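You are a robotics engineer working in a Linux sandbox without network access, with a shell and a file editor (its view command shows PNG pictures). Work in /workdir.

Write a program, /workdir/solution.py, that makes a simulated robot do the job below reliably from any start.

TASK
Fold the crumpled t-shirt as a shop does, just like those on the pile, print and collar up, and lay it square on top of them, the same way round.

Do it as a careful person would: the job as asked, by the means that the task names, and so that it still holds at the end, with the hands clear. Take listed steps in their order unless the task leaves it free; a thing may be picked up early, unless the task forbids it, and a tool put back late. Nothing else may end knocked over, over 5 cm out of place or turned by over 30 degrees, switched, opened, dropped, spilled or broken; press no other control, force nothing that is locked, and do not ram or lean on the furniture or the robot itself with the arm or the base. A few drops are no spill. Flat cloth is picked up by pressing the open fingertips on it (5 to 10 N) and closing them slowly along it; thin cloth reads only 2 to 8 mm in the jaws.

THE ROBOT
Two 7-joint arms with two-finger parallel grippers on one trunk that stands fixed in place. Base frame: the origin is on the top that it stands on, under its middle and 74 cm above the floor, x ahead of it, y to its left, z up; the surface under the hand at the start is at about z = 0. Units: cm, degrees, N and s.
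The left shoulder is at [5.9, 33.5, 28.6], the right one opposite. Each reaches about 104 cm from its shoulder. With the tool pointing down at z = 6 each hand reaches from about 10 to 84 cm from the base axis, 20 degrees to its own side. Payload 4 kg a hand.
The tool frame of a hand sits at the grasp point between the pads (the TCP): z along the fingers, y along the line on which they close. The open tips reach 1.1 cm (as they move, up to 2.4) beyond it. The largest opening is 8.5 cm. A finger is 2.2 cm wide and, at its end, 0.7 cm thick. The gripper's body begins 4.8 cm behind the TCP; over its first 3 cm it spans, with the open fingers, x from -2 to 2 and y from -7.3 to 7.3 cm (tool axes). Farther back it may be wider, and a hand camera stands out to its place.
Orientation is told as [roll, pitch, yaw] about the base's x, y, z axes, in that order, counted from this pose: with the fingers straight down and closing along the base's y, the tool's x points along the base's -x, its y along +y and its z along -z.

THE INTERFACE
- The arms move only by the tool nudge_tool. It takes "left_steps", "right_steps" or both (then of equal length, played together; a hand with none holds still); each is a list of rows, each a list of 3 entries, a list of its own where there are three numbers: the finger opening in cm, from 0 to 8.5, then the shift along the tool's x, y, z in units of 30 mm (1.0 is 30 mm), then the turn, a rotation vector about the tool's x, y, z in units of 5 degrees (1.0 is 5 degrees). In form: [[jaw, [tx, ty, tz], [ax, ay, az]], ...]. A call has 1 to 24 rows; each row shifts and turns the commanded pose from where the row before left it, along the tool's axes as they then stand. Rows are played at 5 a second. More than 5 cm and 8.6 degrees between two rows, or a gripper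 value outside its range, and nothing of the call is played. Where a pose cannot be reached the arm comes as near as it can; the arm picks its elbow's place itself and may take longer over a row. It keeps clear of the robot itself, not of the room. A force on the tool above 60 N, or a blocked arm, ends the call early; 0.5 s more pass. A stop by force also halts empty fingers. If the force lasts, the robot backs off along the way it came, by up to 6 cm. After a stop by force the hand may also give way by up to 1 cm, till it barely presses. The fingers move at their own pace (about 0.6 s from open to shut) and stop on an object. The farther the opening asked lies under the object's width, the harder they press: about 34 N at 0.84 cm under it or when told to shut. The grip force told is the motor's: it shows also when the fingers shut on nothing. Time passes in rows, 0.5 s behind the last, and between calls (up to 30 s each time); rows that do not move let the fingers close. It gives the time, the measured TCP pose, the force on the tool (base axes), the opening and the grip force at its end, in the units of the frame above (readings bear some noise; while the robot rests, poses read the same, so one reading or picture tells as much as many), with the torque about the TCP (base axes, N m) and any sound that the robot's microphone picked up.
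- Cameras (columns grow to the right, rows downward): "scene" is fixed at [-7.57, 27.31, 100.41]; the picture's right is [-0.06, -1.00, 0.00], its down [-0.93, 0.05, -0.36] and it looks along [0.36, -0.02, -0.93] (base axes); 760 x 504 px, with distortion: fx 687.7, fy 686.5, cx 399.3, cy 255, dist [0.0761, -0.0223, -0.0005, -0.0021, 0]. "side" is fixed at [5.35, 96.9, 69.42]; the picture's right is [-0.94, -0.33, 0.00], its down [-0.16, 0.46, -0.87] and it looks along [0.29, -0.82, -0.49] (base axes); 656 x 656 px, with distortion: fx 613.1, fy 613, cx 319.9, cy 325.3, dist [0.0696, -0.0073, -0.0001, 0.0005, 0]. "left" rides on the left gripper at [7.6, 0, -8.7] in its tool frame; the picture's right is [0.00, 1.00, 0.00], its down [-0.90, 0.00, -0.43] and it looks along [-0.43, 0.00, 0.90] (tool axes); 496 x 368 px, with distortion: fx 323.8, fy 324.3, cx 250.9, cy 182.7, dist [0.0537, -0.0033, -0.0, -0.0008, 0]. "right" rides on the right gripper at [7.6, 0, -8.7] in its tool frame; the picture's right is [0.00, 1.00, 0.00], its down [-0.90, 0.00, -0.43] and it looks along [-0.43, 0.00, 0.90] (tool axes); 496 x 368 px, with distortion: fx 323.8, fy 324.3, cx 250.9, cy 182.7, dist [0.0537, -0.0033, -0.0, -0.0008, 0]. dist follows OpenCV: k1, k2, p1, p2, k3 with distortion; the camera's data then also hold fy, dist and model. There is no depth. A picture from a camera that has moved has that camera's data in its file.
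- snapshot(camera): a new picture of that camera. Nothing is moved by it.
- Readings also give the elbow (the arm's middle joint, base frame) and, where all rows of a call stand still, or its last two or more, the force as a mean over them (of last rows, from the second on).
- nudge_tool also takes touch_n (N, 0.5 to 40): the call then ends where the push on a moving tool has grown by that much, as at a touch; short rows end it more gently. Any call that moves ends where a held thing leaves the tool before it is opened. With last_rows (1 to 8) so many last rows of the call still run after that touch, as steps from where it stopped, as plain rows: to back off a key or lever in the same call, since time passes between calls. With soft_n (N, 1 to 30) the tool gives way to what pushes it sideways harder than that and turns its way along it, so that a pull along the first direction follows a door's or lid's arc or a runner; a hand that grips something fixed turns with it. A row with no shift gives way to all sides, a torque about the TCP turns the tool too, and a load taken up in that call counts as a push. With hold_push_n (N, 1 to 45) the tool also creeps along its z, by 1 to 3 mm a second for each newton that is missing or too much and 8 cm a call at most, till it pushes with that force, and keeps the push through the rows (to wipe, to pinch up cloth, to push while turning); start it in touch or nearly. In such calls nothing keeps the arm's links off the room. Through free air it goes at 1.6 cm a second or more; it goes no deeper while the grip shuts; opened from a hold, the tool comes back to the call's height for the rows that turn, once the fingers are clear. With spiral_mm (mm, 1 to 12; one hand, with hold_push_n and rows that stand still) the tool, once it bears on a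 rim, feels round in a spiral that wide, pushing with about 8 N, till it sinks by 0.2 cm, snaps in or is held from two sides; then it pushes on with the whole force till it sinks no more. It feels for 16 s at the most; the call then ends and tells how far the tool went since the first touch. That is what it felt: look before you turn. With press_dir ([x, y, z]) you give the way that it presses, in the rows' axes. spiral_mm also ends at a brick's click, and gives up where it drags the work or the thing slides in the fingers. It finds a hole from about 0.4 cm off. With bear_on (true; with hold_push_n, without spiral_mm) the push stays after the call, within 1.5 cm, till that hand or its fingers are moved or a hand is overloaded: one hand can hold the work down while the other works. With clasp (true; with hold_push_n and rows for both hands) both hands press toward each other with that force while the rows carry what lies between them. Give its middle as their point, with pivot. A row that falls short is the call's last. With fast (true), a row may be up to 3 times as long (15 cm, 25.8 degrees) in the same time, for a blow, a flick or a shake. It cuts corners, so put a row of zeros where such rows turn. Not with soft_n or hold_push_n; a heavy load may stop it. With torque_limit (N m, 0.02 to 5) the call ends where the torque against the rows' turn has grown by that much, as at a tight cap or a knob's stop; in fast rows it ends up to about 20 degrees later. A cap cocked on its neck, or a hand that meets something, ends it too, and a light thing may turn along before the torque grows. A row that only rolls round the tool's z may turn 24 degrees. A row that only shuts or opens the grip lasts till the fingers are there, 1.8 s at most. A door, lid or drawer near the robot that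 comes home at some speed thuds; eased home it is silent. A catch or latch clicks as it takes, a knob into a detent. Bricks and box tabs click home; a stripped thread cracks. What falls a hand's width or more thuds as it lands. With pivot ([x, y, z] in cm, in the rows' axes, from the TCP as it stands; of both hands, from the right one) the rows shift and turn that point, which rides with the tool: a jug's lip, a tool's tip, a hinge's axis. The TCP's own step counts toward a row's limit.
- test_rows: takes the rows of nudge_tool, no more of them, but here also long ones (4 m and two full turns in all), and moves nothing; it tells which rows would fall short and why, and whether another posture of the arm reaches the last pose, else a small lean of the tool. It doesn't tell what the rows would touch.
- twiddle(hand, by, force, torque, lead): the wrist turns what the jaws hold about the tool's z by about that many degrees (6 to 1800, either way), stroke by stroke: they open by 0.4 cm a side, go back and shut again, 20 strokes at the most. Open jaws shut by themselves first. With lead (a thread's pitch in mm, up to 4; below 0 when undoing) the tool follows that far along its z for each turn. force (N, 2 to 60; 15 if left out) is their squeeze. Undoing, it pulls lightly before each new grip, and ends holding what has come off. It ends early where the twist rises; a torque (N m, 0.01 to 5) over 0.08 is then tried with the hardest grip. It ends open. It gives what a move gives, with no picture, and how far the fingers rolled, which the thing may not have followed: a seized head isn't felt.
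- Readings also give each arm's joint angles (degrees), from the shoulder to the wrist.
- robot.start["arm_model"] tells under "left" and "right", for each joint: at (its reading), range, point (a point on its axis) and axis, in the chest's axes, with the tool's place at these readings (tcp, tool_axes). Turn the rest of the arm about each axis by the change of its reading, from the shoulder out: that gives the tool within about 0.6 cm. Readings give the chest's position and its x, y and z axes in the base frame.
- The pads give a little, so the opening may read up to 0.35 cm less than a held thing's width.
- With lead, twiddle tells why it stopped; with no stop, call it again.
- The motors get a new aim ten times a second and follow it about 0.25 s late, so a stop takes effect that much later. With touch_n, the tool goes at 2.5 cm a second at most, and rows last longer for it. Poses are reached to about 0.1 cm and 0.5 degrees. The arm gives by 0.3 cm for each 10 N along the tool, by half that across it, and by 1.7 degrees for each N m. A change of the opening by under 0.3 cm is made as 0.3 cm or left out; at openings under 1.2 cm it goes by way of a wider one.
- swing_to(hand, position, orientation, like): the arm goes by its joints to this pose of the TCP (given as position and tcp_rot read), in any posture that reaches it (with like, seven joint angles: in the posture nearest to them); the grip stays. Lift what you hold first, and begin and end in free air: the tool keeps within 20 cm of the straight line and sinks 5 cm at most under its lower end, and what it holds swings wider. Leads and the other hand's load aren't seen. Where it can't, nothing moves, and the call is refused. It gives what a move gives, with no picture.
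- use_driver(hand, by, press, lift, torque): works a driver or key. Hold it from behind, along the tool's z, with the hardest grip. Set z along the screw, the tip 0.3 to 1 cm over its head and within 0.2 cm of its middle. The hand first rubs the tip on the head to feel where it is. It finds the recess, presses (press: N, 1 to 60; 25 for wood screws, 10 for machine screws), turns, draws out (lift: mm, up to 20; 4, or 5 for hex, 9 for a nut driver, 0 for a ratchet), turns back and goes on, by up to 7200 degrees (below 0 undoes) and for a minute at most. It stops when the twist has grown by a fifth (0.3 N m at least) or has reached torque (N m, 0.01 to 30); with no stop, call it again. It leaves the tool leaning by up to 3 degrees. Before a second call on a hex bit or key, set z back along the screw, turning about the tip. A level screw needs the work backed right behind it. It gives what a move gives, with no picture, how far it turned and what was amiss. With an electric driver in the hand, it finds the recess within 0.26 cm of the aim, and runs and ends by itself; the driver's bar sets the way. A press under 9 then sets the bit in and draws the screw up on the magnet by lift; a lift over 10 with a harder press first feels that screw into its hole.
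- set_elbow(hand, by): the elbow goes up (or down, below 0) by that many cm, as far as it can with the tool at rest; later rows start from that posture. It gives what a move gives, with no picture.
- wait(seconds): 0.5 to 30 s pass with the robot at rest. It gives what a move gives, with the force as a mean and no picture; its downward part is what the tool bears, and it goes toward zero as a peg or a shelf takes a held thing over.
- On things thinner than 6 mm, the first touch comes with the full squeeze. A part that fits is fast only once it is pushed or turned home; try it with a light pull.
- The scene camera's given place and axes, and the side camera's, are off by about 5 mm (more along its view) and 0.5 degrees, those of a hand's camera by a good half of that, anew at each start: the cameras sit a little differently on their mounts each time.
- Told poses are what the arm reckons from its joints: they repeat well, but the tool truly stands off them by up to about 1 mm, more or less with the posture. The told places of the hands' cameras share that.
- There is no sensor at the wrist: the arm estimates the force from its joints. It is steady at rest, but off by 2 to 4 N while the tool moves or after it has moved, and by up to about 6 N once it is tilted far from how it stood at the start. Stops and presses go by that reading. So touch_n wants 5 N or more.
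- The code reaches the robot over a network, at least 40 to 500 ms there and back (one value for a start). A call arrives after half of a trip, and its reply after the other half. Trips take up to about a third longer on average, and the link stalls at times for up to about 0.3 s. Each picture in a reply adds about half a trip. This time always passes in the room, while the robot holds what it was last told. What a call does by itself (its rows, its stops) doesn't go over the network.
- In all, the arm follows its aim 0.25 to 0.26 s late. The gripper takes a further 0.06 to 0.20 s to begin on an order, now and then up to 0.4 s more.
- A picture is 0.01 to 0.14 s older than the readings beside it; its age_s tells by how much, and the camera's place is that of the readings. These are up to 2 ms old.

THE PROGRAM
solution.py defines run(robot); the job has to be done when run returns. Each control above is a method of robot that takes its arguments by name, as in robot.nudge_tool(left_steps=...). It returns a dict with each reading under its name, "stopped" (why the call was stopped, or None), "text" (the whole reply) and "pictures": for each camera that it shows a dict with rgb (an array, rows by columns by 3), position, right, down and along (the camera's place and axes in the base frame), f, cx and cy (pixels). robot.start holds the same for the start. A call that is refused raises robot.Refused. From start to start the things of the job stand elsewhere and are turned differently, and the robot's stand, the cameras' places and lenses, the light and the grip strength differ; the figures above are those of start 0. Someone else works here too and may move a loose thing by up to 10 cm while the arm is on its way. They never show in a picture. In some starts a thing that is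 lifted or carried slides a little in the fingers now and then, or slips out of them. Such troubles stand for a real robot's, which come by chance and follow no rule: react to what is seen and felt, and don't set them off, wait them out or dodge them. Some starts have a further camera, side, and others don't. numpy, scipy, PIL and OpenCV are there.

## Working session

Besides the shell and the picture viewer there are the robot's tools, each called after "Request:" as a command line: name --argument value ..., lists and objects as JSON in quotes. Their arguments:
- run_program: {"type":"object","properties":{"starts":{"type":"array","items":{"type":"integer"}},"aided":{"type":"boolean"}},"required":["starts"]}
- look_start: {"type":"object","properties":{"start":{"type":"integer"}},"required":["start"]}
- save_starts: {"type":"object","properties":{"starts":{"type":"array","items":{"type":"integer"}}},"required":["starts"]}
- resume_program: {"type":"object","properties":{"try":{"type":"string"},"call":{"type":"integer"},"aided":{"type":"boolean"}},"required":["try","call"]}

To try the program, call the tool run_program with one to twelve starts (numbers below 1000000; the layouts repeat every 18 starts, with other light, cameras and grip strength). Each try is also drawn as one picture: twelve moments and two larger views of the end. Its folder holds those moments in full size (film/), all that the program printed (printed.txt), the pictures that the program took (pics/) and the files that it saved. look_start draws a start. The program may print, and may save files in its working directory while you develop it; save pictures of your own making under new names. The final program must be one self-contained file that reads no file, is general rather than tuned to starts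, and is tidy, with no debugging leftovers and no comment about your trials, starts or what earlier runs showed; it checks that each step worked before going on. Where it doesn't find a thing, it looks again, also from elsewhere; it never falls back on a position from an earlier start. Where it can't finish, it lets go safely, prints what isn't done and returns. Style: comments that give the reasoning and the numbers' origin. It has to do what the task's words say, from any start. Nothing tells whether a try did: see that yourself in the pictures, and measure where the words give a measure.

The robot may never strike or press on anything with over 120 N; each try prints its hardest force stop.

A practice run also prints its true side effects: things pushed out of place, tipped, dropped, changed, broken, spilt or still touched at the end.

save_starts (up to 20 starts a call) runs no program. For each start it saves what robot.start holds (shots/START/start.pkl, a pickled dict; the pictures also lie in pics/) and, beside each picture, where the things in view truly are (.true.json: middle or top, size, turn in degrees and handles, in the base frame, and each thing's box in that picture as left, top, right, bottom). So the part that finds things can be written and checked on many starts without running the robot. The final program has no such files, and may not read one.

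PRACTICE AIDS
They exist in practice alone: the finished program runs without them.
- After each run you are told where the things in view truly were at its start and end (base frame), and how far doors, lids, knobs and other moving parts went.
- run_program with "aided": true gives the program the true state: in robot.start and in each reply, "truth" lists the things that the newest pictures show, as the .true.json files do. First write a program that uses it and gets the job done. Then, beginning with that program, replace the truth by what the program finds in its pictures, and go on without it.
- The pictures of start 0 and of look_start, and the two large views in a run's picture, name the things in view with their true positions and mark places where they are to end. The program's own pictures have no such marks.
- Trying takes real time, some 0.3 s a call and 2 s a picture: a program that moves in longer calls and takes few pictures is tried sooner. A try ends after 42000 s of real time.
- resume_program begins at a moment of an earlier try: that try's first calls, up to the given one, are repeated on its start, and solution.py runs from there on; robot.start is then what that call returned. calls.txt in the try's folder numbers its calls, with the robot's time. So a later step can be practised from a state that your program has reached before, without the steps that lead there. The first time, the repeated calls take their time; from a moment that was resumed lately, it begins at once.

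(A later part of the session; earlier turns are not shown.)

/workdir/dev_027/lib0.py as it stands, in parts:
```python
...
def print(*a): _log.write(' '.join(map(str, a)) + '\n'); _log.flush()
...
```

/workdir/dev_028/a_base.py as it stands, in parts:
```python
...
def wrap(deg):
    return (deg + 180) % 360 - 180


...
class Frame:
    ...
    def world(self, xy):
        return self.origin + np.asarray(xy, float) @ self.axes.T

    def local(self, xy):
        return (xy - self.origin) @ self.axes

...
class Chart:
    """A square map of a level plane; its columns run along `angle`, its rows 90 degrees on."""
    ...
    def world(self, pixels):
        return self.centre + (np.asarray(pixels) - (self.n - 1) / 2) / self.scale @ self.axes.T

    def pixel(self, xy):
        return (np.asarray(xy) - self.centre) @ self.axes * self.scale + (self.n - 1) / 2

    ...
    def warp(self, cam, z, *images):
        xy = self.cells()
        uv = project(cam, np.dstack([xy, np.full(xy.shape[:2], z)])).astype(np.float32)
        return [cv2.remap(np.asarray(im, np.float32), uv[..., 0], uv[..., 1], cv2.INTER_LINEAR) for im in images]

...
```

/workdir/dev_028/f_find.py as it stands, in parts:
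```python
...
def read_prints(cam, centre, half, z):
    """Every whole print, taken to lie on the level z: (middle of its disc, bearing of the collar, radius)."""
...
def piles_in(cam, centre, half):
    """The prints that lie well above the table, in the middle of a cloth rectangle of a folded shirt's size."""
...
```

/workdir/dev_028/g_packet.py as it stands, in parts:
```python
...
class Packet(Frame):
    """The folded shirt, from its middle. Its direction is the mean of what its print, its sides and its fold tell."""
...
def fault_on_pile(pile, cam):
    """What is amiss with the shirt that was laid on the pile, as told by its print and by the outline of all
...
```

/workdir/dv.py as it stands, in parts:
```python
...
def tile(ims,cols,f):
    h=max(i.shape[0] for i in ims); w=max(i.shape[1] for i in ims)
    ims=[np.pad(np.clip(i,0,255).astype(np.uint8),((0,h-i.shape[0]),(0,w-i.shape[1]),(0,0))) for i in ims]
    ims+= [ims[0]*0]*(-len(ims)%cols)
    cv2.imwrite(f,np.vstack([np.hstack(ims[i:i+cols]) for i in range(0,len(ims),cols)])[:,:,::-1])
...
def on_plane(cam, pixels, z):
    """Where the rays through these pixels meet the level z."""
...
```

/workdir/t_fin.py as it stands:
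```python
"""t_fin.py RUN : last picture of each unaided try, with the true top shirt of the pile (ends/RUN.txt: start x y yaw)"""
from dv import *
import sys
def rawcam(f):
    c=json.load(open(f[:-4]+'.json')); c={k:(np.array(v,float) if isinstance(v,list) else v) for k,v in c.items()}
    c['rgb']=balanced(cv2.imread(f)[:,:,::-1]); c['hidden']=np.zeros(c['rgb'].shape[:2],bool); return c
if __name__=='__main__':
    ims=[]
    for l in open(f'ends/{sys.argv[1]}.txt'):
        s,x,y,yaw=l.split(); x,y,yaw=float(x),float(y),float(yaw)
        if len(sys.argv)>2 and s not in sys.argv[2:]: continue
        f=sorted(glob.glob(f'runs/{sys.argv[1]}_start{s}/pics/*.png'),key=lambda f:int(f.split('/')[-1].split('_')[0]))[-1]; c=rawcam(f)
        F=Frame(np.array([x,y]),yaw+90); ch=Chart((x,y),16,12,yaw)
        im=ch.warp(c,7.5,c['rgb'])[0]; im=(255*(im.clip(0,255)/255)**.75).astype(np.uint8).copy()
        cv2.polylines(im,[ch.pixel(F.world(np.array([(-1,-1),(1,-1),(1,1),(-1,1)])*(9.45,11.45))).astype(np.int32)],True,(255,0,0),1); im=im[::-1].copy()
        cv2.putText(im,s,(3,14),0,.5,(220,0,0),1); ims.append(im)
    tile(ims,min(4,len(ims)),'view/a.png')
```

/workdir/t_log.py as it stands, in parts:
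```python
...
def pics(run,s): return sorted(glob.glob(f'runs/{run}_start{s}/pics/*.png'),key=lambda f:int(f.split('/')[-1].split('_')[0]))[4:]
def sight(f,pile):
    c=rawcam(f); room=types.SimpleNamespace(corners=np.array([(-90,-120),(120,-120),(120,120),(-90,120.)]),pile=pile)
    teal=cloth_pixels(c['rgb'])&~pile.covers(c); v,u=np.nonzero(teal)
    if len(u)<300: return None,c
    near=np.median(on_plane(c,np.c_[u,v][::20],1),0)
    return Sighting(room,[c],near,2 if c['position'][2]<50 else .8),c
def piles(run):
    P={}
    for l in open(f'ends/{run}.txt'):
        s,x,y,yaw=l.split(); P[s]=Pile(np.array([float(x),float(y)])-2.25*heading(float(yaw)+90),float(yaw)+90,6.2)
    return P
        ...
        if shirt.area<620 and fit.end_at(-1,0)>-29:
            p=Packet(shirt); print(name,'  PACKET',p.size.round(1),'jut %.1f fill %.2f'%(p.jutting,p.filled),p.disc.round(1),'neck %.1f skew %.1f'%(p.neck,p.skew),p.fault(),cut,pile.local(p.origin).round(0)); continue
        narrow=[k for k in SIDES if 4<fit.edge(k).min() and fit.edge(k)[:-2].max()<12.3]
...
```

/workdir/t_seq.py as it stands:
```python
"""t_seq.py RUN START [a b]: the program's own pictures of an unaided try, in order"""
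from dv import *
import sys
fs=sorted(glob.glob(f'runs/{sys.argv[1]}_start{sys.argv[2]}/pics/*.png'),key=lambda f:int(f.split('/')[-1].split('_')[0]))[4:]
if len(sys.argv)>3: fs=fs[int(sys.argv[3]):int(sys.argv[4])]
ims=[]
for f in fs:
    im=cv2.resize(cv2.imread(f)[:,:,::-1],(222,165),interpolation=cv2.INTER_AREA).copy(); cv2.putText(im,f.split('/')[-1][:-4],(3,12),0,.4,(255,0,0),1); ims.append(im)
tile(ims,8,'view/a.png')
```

View /workdir/view/a.png

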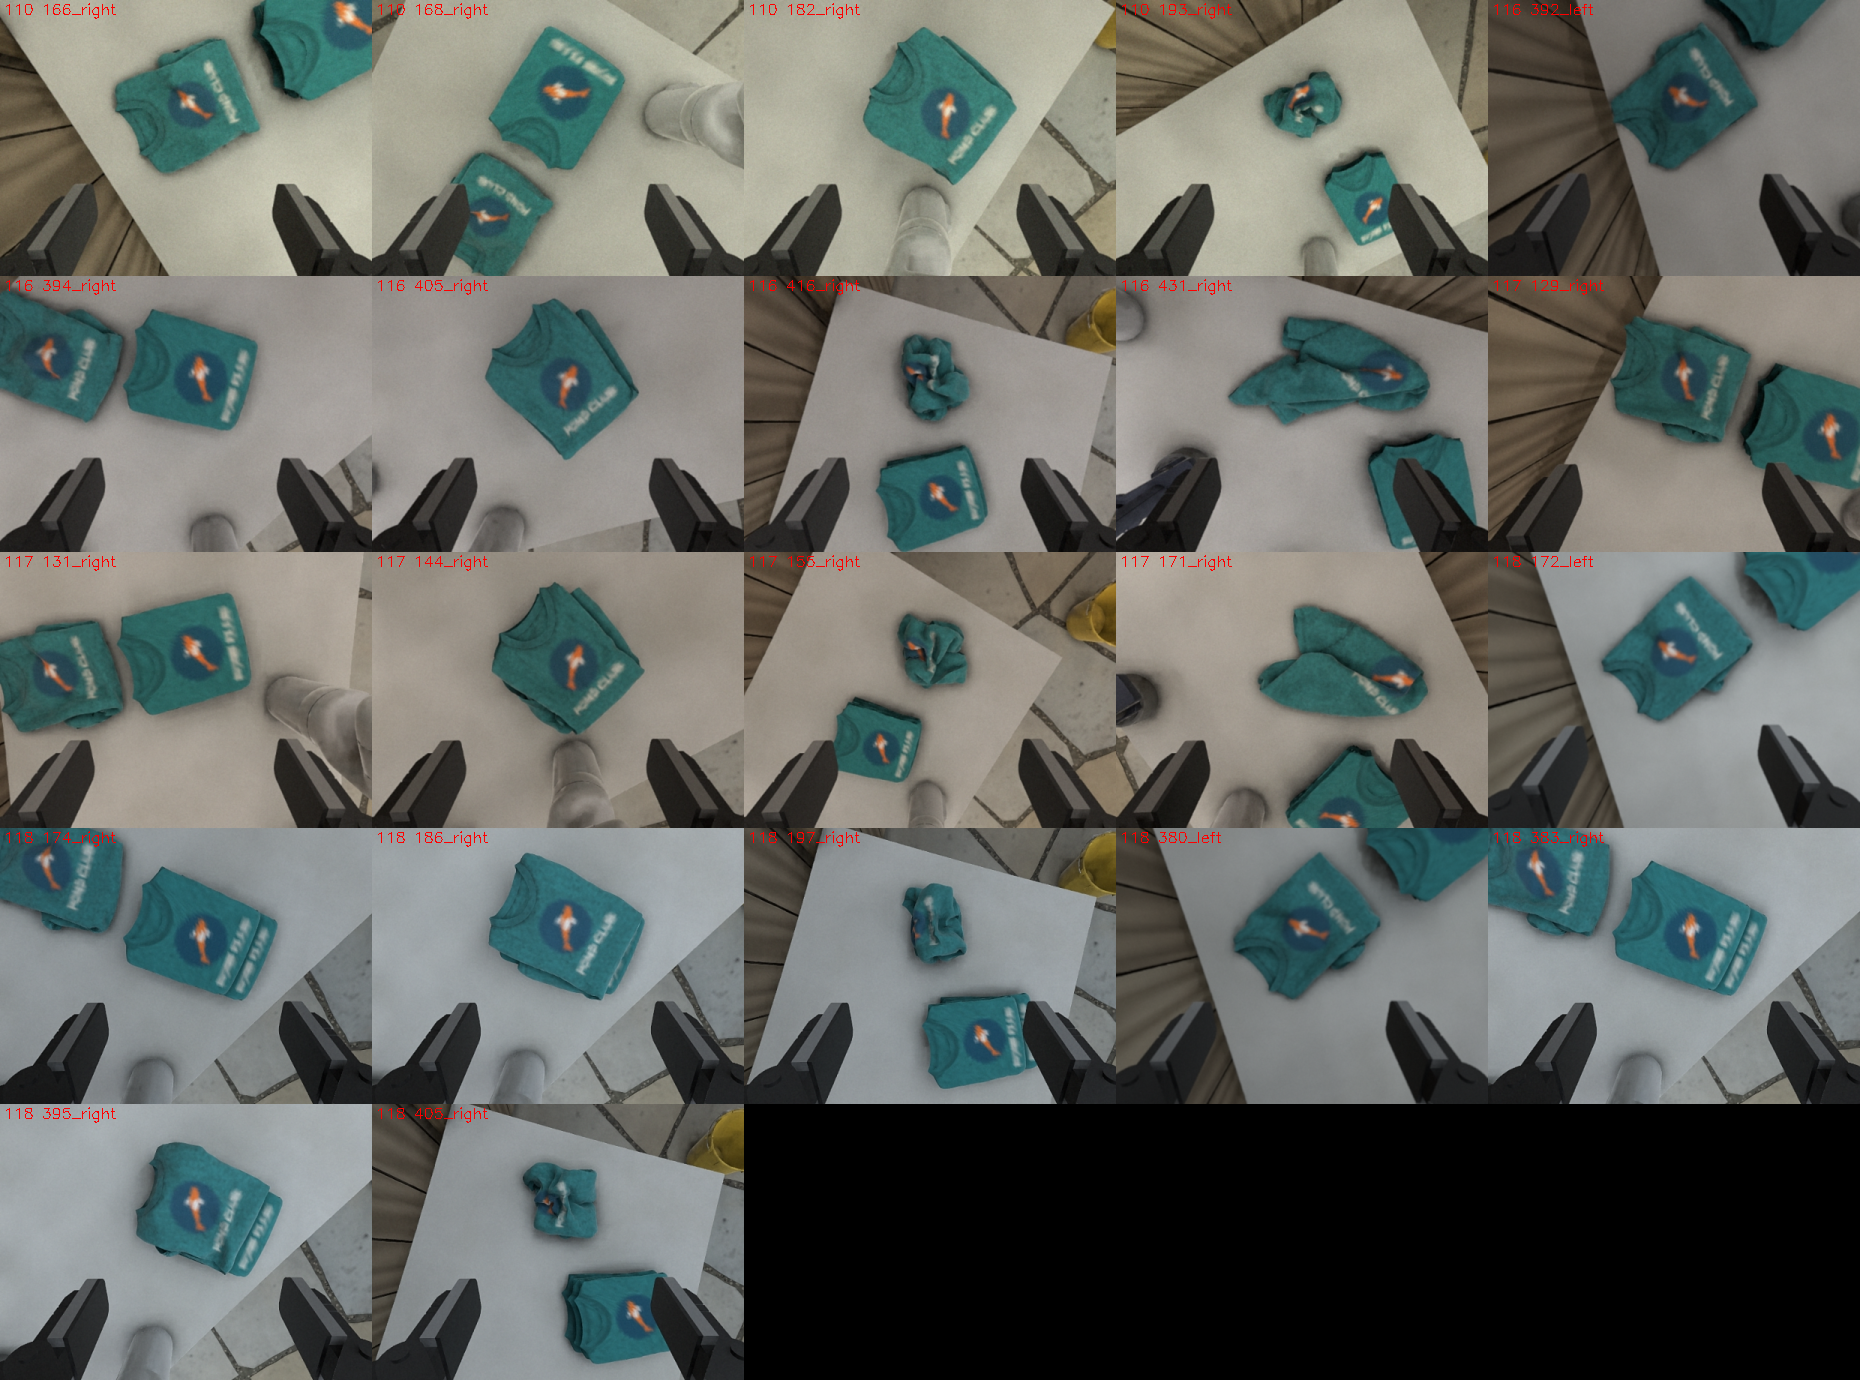

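```bash
cd /workdir && python3 t_seq.py 028 118 && cp view/a.png view/b.png && cat > t_pil.py <<'EOF'
"""t_pil.py RUN START: where the pile's top print is in each picture"""
from t_log import *
pile=piles(sys.argv[1])[sys.argv[2]]
for f in sorted(glob.glob(f'runs/{sys.argv[1]}_start{sys.argv[2]}/pics/*.png'),key=lambda f:int(f.split('/')[-1].split('_')[0])):
    c=rawcam(f); P=[p for p in read_prints(c,pile.centre,14,6.2) if np.linalg.norm(p[0]-pile.centre)<11]
    if P: print(f.split('/')[-1],(pile.local(P[0][0])+(0,2.25)).round(1),round(wrap(P[0][1]-pile.collar)),round(P[0][2],2))
EOF
python3 t_pil.py 028 118
```

```text
000_side.png [0.4 2.8] -3 4.72
043_right.png [0.1 3.9] -1 4.61
135_right.png [0.7 5.6] 2 4.6
148_left.png [0.9 6. ] 2 4.66
174_right.png [0.4 5.4] 1 4.65
186_right.png [1.5 7. ] -5 4.86
197_right.png [0.5 5. ] 2 4.67
207_right.png [0.3 5.3] -1 4.66
238_right.png [-0.1  5.7] 3 4.59
298_right.png [0.7 5.9] 5 4.54
311_right.png [0.4 5.7] 11 4.66
346_right.png [0.5 5.8] 2 4.6
360_right.png [0.7 5.9] 0 4.57
383_right.png [0.4 5.3] -1 4.65
395_right.png [0.7 6.4] 7 4.8
434_right.png [0.1 0.5] 1 4.56
470_right.png [-0.2  0.3] 2 4.6
521_right.png [0.1 0.3] 3 4.65
543_right.png [-0.  -0.3] 1 4.65
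554_right.png [0.4 0.8] -3 4.79
```

View /workdir/view/b.png

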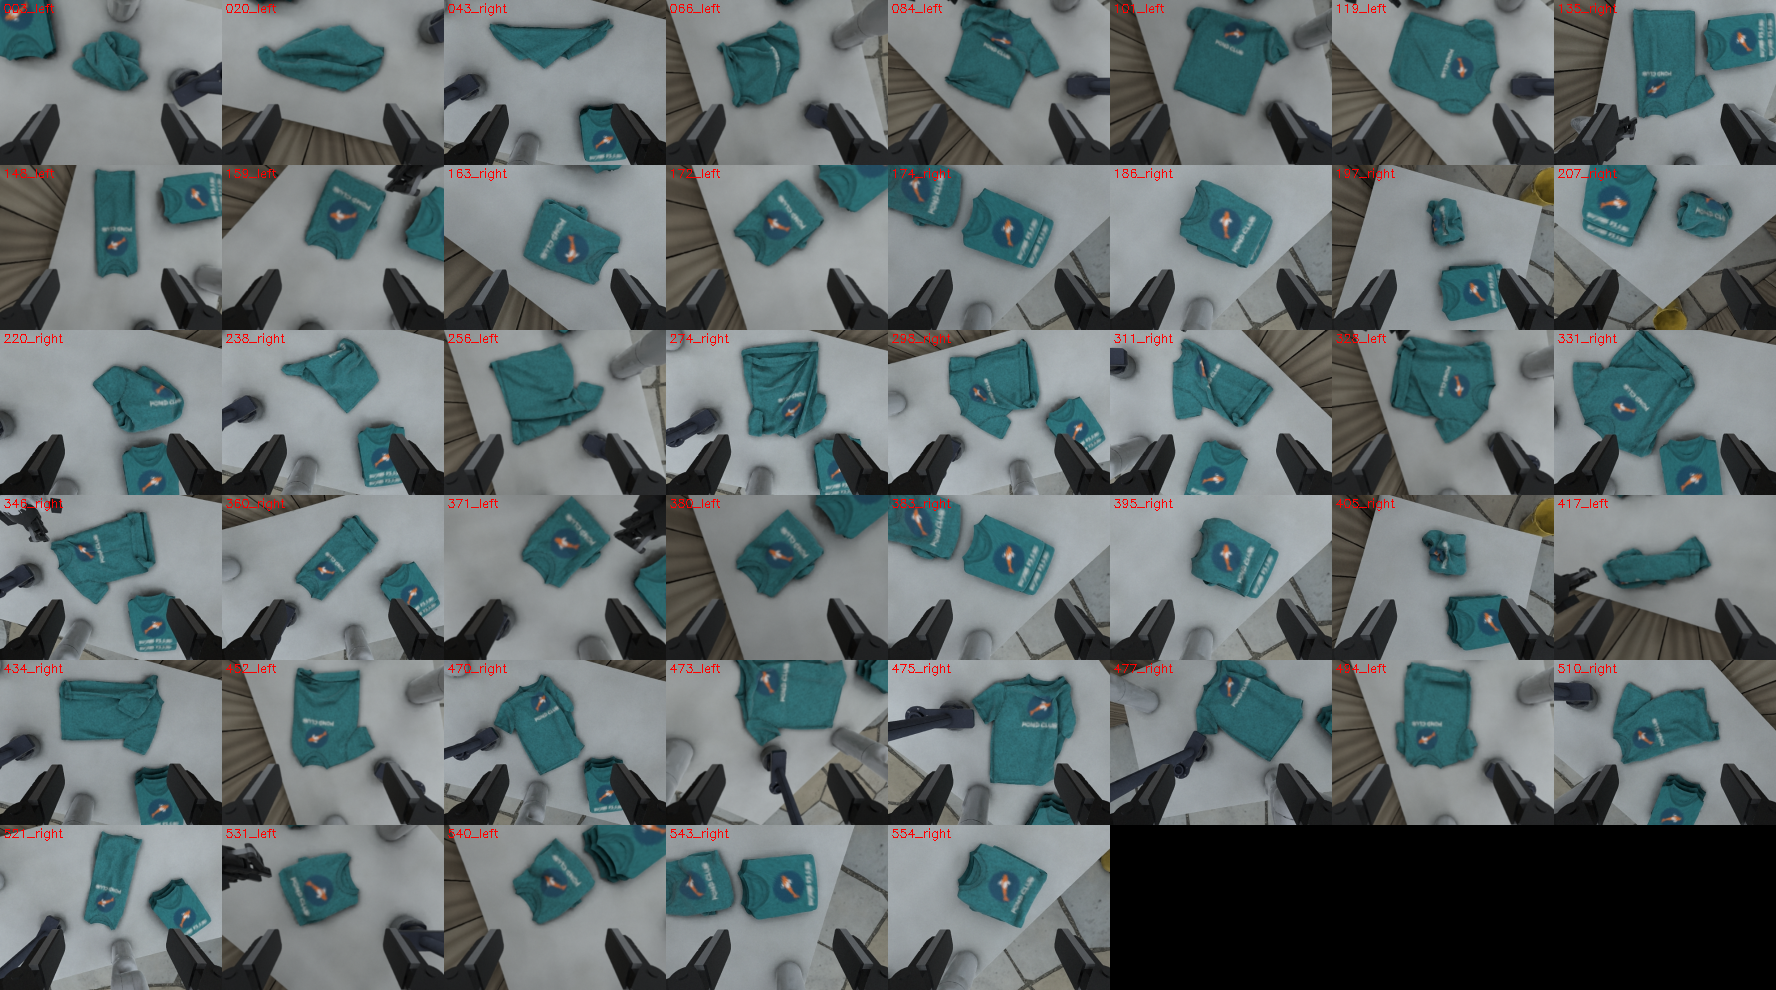

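```bash
cd /workdir && ls runs/028_start114/film; python3 -c "
from PIL import Image
print(Image.open('runs/028_start114/film.png').size)
import glob
for f in sorted(glob.glob('runs/028_start114/film/*')): print(f,Image.open(f).size if f.endswith('png') or f.endswith('jpg') else '')
"; cat endview.py
```

```text
00_0s.png
01_53s.png
02_98s.png
03_153s.png
04_221s.png
05_312s.png
06_386s.png
07_537s.png
08_749s.png
09_928s.png
10_1088s.png
11_1217s.png
(1280, 1000)
runs/028_start114/film/00_0s.png (640, 400)
runs/028_start114/film/01_53s.png (640, 400)
runs/028_start114/film/02_98s.png (640, 400)
runs/028_start114/film/03_153s.png (640, 400)
runs/028_start114/film/04_221s.png (640, 400)
runs/028_start114/film/05_312s.png (640, 400)
runs/028_start114/film/06_386s.png (640, 400)
runs/028_start114/film/07_537s.png (640, 400)
runs/028_start114/film/08_749s.png (640, 400)
runs/028_start114/film/09_928s.png (640, 400)
runs/028_start114/film/10_1088s.png (640, 400)
runs/028_start114/film/11_1217s.png (640, 400)
# endview.py RUN START...: last picture from above with the pile's shirts' true boxes
from dv import *
import sys
ims=[]
for s in sys.argv[2:]:
    c=loadcam(sorted(glob.glob(f'runs/{sys.argv[1]}_start{s}/cam*.pkl'))[-1]); P=sorted([t for t in c['truth'] if 'folded' in t['name']],key=lambda t:-t['centre'][2]); t=[t for t in c['truth'] if 'neck' in t][0]
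    ch=Chart(P[0]['centre'][:2],18,20,P[0]['yaw']); im=ch.warp(c,7.5,c['rgb'])[0]; im=(255*(im.clip(0,255)/255)**.75).astype(np.uint8).copy()
    for p,col in zip(P,((255,0,0),(255,160,0),(255,255,0))):
        cv2.polylines(im,[ch.pixel(p['centre'][:2]+np.array([(-1,-1),(1,-1),(1,1),(-1,1)])*(9.45,11.45)@turn2(p['yaw']).T).astype(np.int32)],True,col,1)
    print(s,'corners',((np.array(t['corners'])[:,:2]-P[0]['centre'][:2])@turn2(P[0]['yaw'])).round(1).tolist(),'top',t['top_z'])
    ims.append(im[::-1])
tile(ims,min(4,len(ims)),'view/a.png')
```

View /workdir/runs/028_start114/film.png

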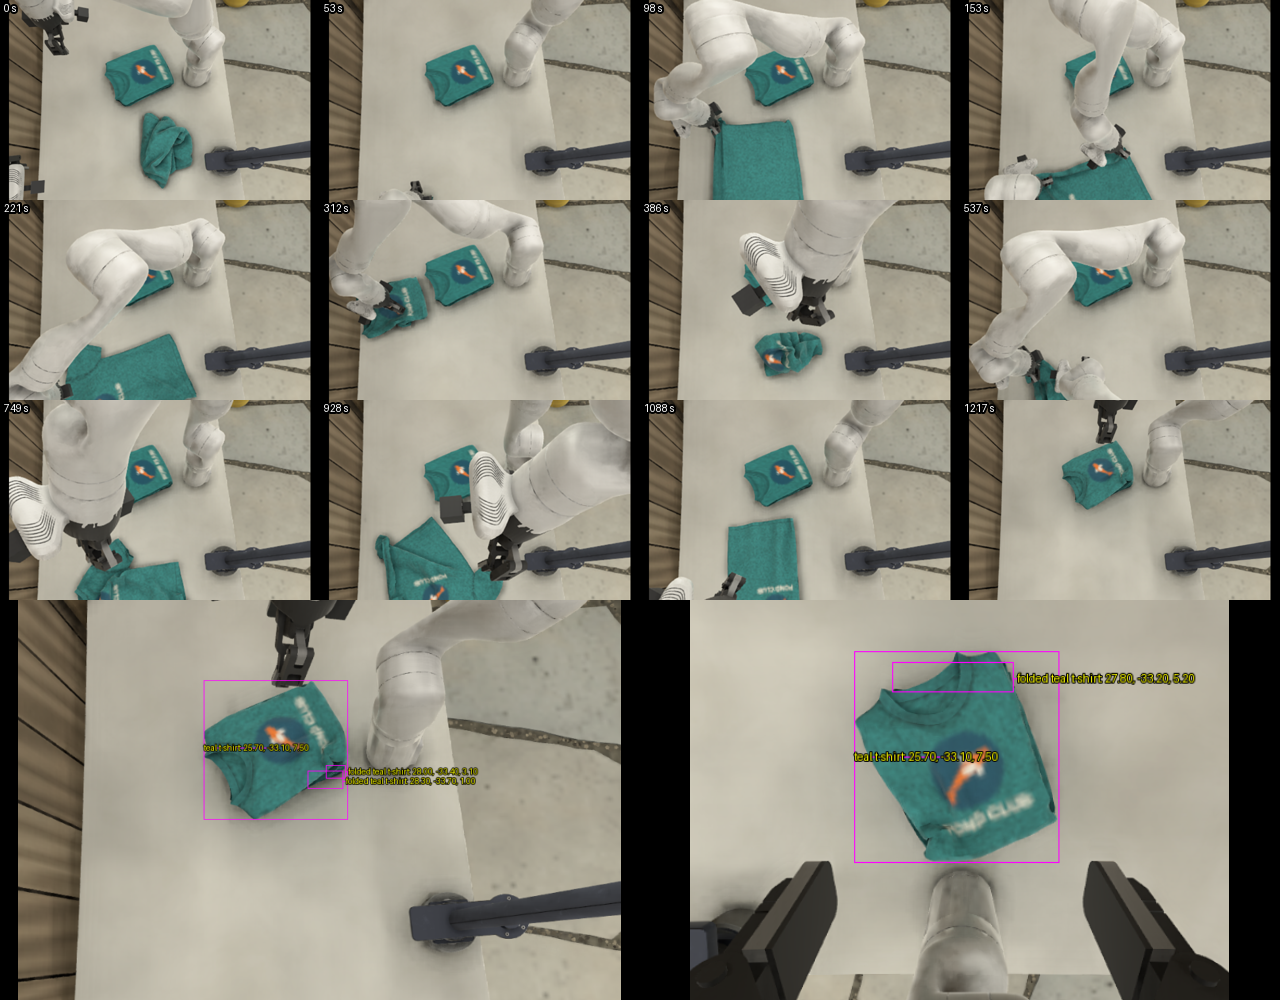

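```bash
cd /workdir && cat > t_del.py <<'EOF'
"""t_del.py RUN: every delivery of the unaided tries: packet before, and on the pile with the check's verdict"""
from t_log import *
import dv
notes=[]; dv.note=lambda *a:notes.append(' '.join(map(str,a)))
ims=[]
for s,pile in piles(sys.argv[1]).items():
    fs=pics(sys.argv[1],s); last=None
    for i,f in enumerate(fs):
        c=rawcam(f); hit=on_plane(c,[(c['cx'],c['cy']-45)],7)[0]
        if np.linalg.norm(hit-pile.centre)>9 or c['position'][2]>54: last=None; continue
        P=[p for p in piles_in(c,pile.centre,26) if np.linalg.norm(p.centre-pile.centre)<14]
        if last is None:
            if P: last=min(P,key=lambda p:np.linalg.norm(p.centre-pile.centre)),i
            continue
        p,j=last; last=None; fault=fault_on_pile(p,c); print(s,f.split('/')[-1],notes[-1],'|',fault)
        shirt,c0=sight(fs[j-1],p); pk=Packet(shirt); print('      berth',p.aim.local(pk.origin).round(1),round(wrap(pk.collar-p.aim.collar)),pk.size.round(1),'jut %.1f'%pk.jutting)
        out=[]
        for cam,F,z in ((c0,pk,2),(c,p,7.8)):
            ch=Chart(F.origin,15,9,F.collar-90); im=ch.warp(cam,z,cam['rgb'])[0]; im=(255*(im.clip(0,255)/255)**.75).astype(np.uint8).copy()
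            cv2.polylines(im,[ch.pixel(F.world(np.array([(-1,-1),(1,-1),(1,1),(-1,1)])*(9.45,11.45))).astype(np.int32)],True,(255,0,0),1); out.append(im[::-1].copy())
        im=np.hstack(out); cv2.putText(im,s+' '+f.split('/')[-1][:3]+(' REJ' if fault else ''),(3,14),0,.5,(220,0,0),1); ims.append(im)
tile(ims,3,'view/a.png')
EOF
OMP_NUM_THREADS=1 python3 t_del.py 028
```

```text
108 853_right.png ON PILE [-0.2 -0.2] turn -3.0 over [0.7 0.4] [ 1.4 -0.6] | None
      berth [ 0.3 27.2] -12 [17.5 23.1] jut 1.5
109 440_right.png ON PILE [ 0.4 -0. ] turn 2.0 over [1.4 0.4] [0.9 1.2] | None
      berth [-2.6 27.5] 1 [19.3 24.1] jut 0.9
110 182_right.png ON PILE [-0.4 -2. ] turn -5.0 over [1.4 1.7] [ 0.9 -1.1] | it lies 2.0 cm off, 5 degrees askew and 1.7 cm over the edge
      berth [-1.6 27.9] 1 [19.2 22.9] jut 0.7
110 754_right.png ON PILE [-0.4 -0.8] turn 2.0 over [0.4 1.4] [-0.6  0.2] | None
      berth [-2.2 27.5] 2 [17.3 23.9] jut 0.9
111 175_left.png ON PILE [-0.7 -0.6] turn -3.0 over [0.2 1.4] [1.4 0.4] | None
      berth [-1.9 27.9] 9 [18.  23.7] jut 0.9
112 173_right.png ON PILE [-0.5  0. ] turn 6.0 over [1.4 0.7] [-0.1  1.2] | None
      berth [-0.6 27.6] -2 [18.2 24.2] jut 0.5
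113 437_right.png ON PILE [ 1.6 -1.3] turn 2.0 over [-0.6  0.7] [ 0.9 -1.6] | None
      berth [ 3.  27.3] -3 [17.1 22.4] jut 0.6
114 145_right.png ON PILE [-1.8 -0.3] turn -1.0 over [1.2 1.7] [-1.3 -0.1] | it lies 1.8 cm off, 1 degrees askew and 1.7 cm over the edge
      berth [-1.  26.7] -2 [16.8 23.9] jut 0.7
114 459_right.png ON PILE [-0.4 -1.4] turn 0.0 over [1.4 1.9] [-1.1 -0.8] | None
      berth [-7.1 26.9] 8 [17.7 23.4] jut 0.4
115 613_right.png ON PILE [ 1.  -1.1] turn -4.0 over [-1.1  1.4] [ 1.7 -0.1] | None
      berth [ 1.1 27.9] 2 [17.1 23.8] jut 0.3
116 405_right.png ON PILE [ 0.3 -0.3] turn -4.0 over [0.2 0.4] [2.2 0.4] | it lies 0.3 cm off, 4 degrees askew and 2.2 cm over the edge
      berth [-4.8 26.3] -4 [18.1 23.6] jut 1.2
116 901_right.png ON PILE [ 0.3 -0.2] turn -2.0 over [0.2 0.7] [0.9 0.2] | None
      berth [-5.2 27.9] -7 [18.7 23.9] jut 0.7
117 144_right.png ON PILE [ 0.5 -1.8] turn 2.0 over [1.4 1.4] [ 0.9 -1.1] | it lies 1.8 cm off, 2 degrees askew and 1.4 cm over the edge
      berth [ 0.8 25.7] -2 [19.  23.1] jut 0.9
117 347_right.png ON PILE [-0.2 -0.5] turn 2.0 over [0.7 0.2] [-0.1 -0.1] | None
      berth [ 0.1 26.2] -8 [18.4 22.6] jut 0.3
118 186_right.png ON PILE [1.1 0.5] turn -4.0 over [0.4 2.4] [0.7 0.7] | it lies 1.1 cm off, 4 degrees askew and 2.4 cm over the edge
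      berth [-0.9 28.4] 7 [17.6 24.3] jut 1.5
118 395_right.png ON PILE [ 0.4 -0.1] turn 4.0 over [0.2 3.9] [ 0.7 -2.6] | it lies 0.4 cm off, 4 degrees askew and 3.9 cm over the edge
      berth [-1. 28.] 3 [18.  24.1] jut 1.0
118 554_right.png ON PILE [ 0.5 -0.1] turn -2.0 over [ 0.4 -0.1] [0.4 0.7] | None
      berth [ 2.3 28.6] 8 [18.3 22.9] jut 0.9
119 139_right.png ON PILE [ 0.6 -0.4] turn -4.0 over [0.2 0.9] [ 0.4 -0.1] | None
      berth [ 1.3 26.9] -6 [18.  23.8] jut 1.1
```

View /workdir/view/a.png

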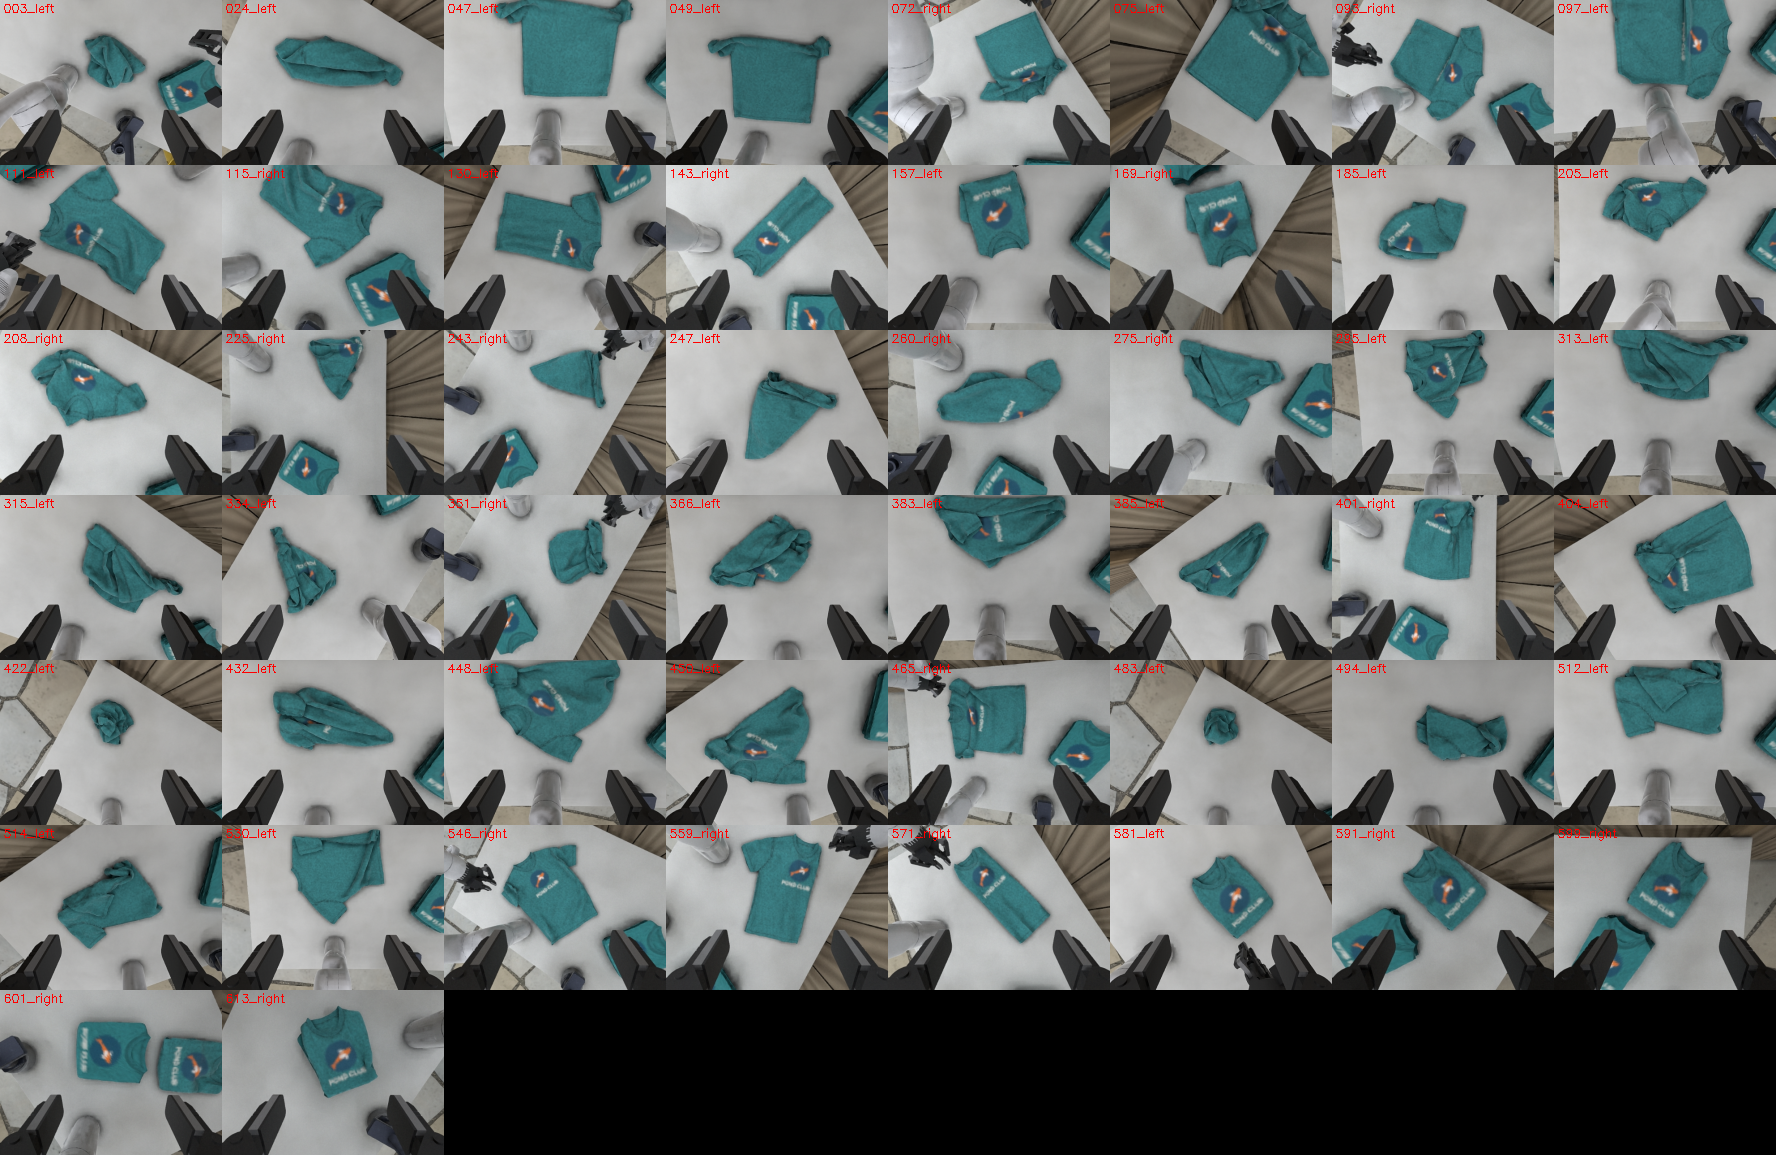

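```bash
cd /workdir && python3 t_seq.py 028 115 && cp view/a.png view/b.png && python3 t_seq.py 028 116 40 110 && cp view/a.png view/c.png
```

```text
(no output)
```

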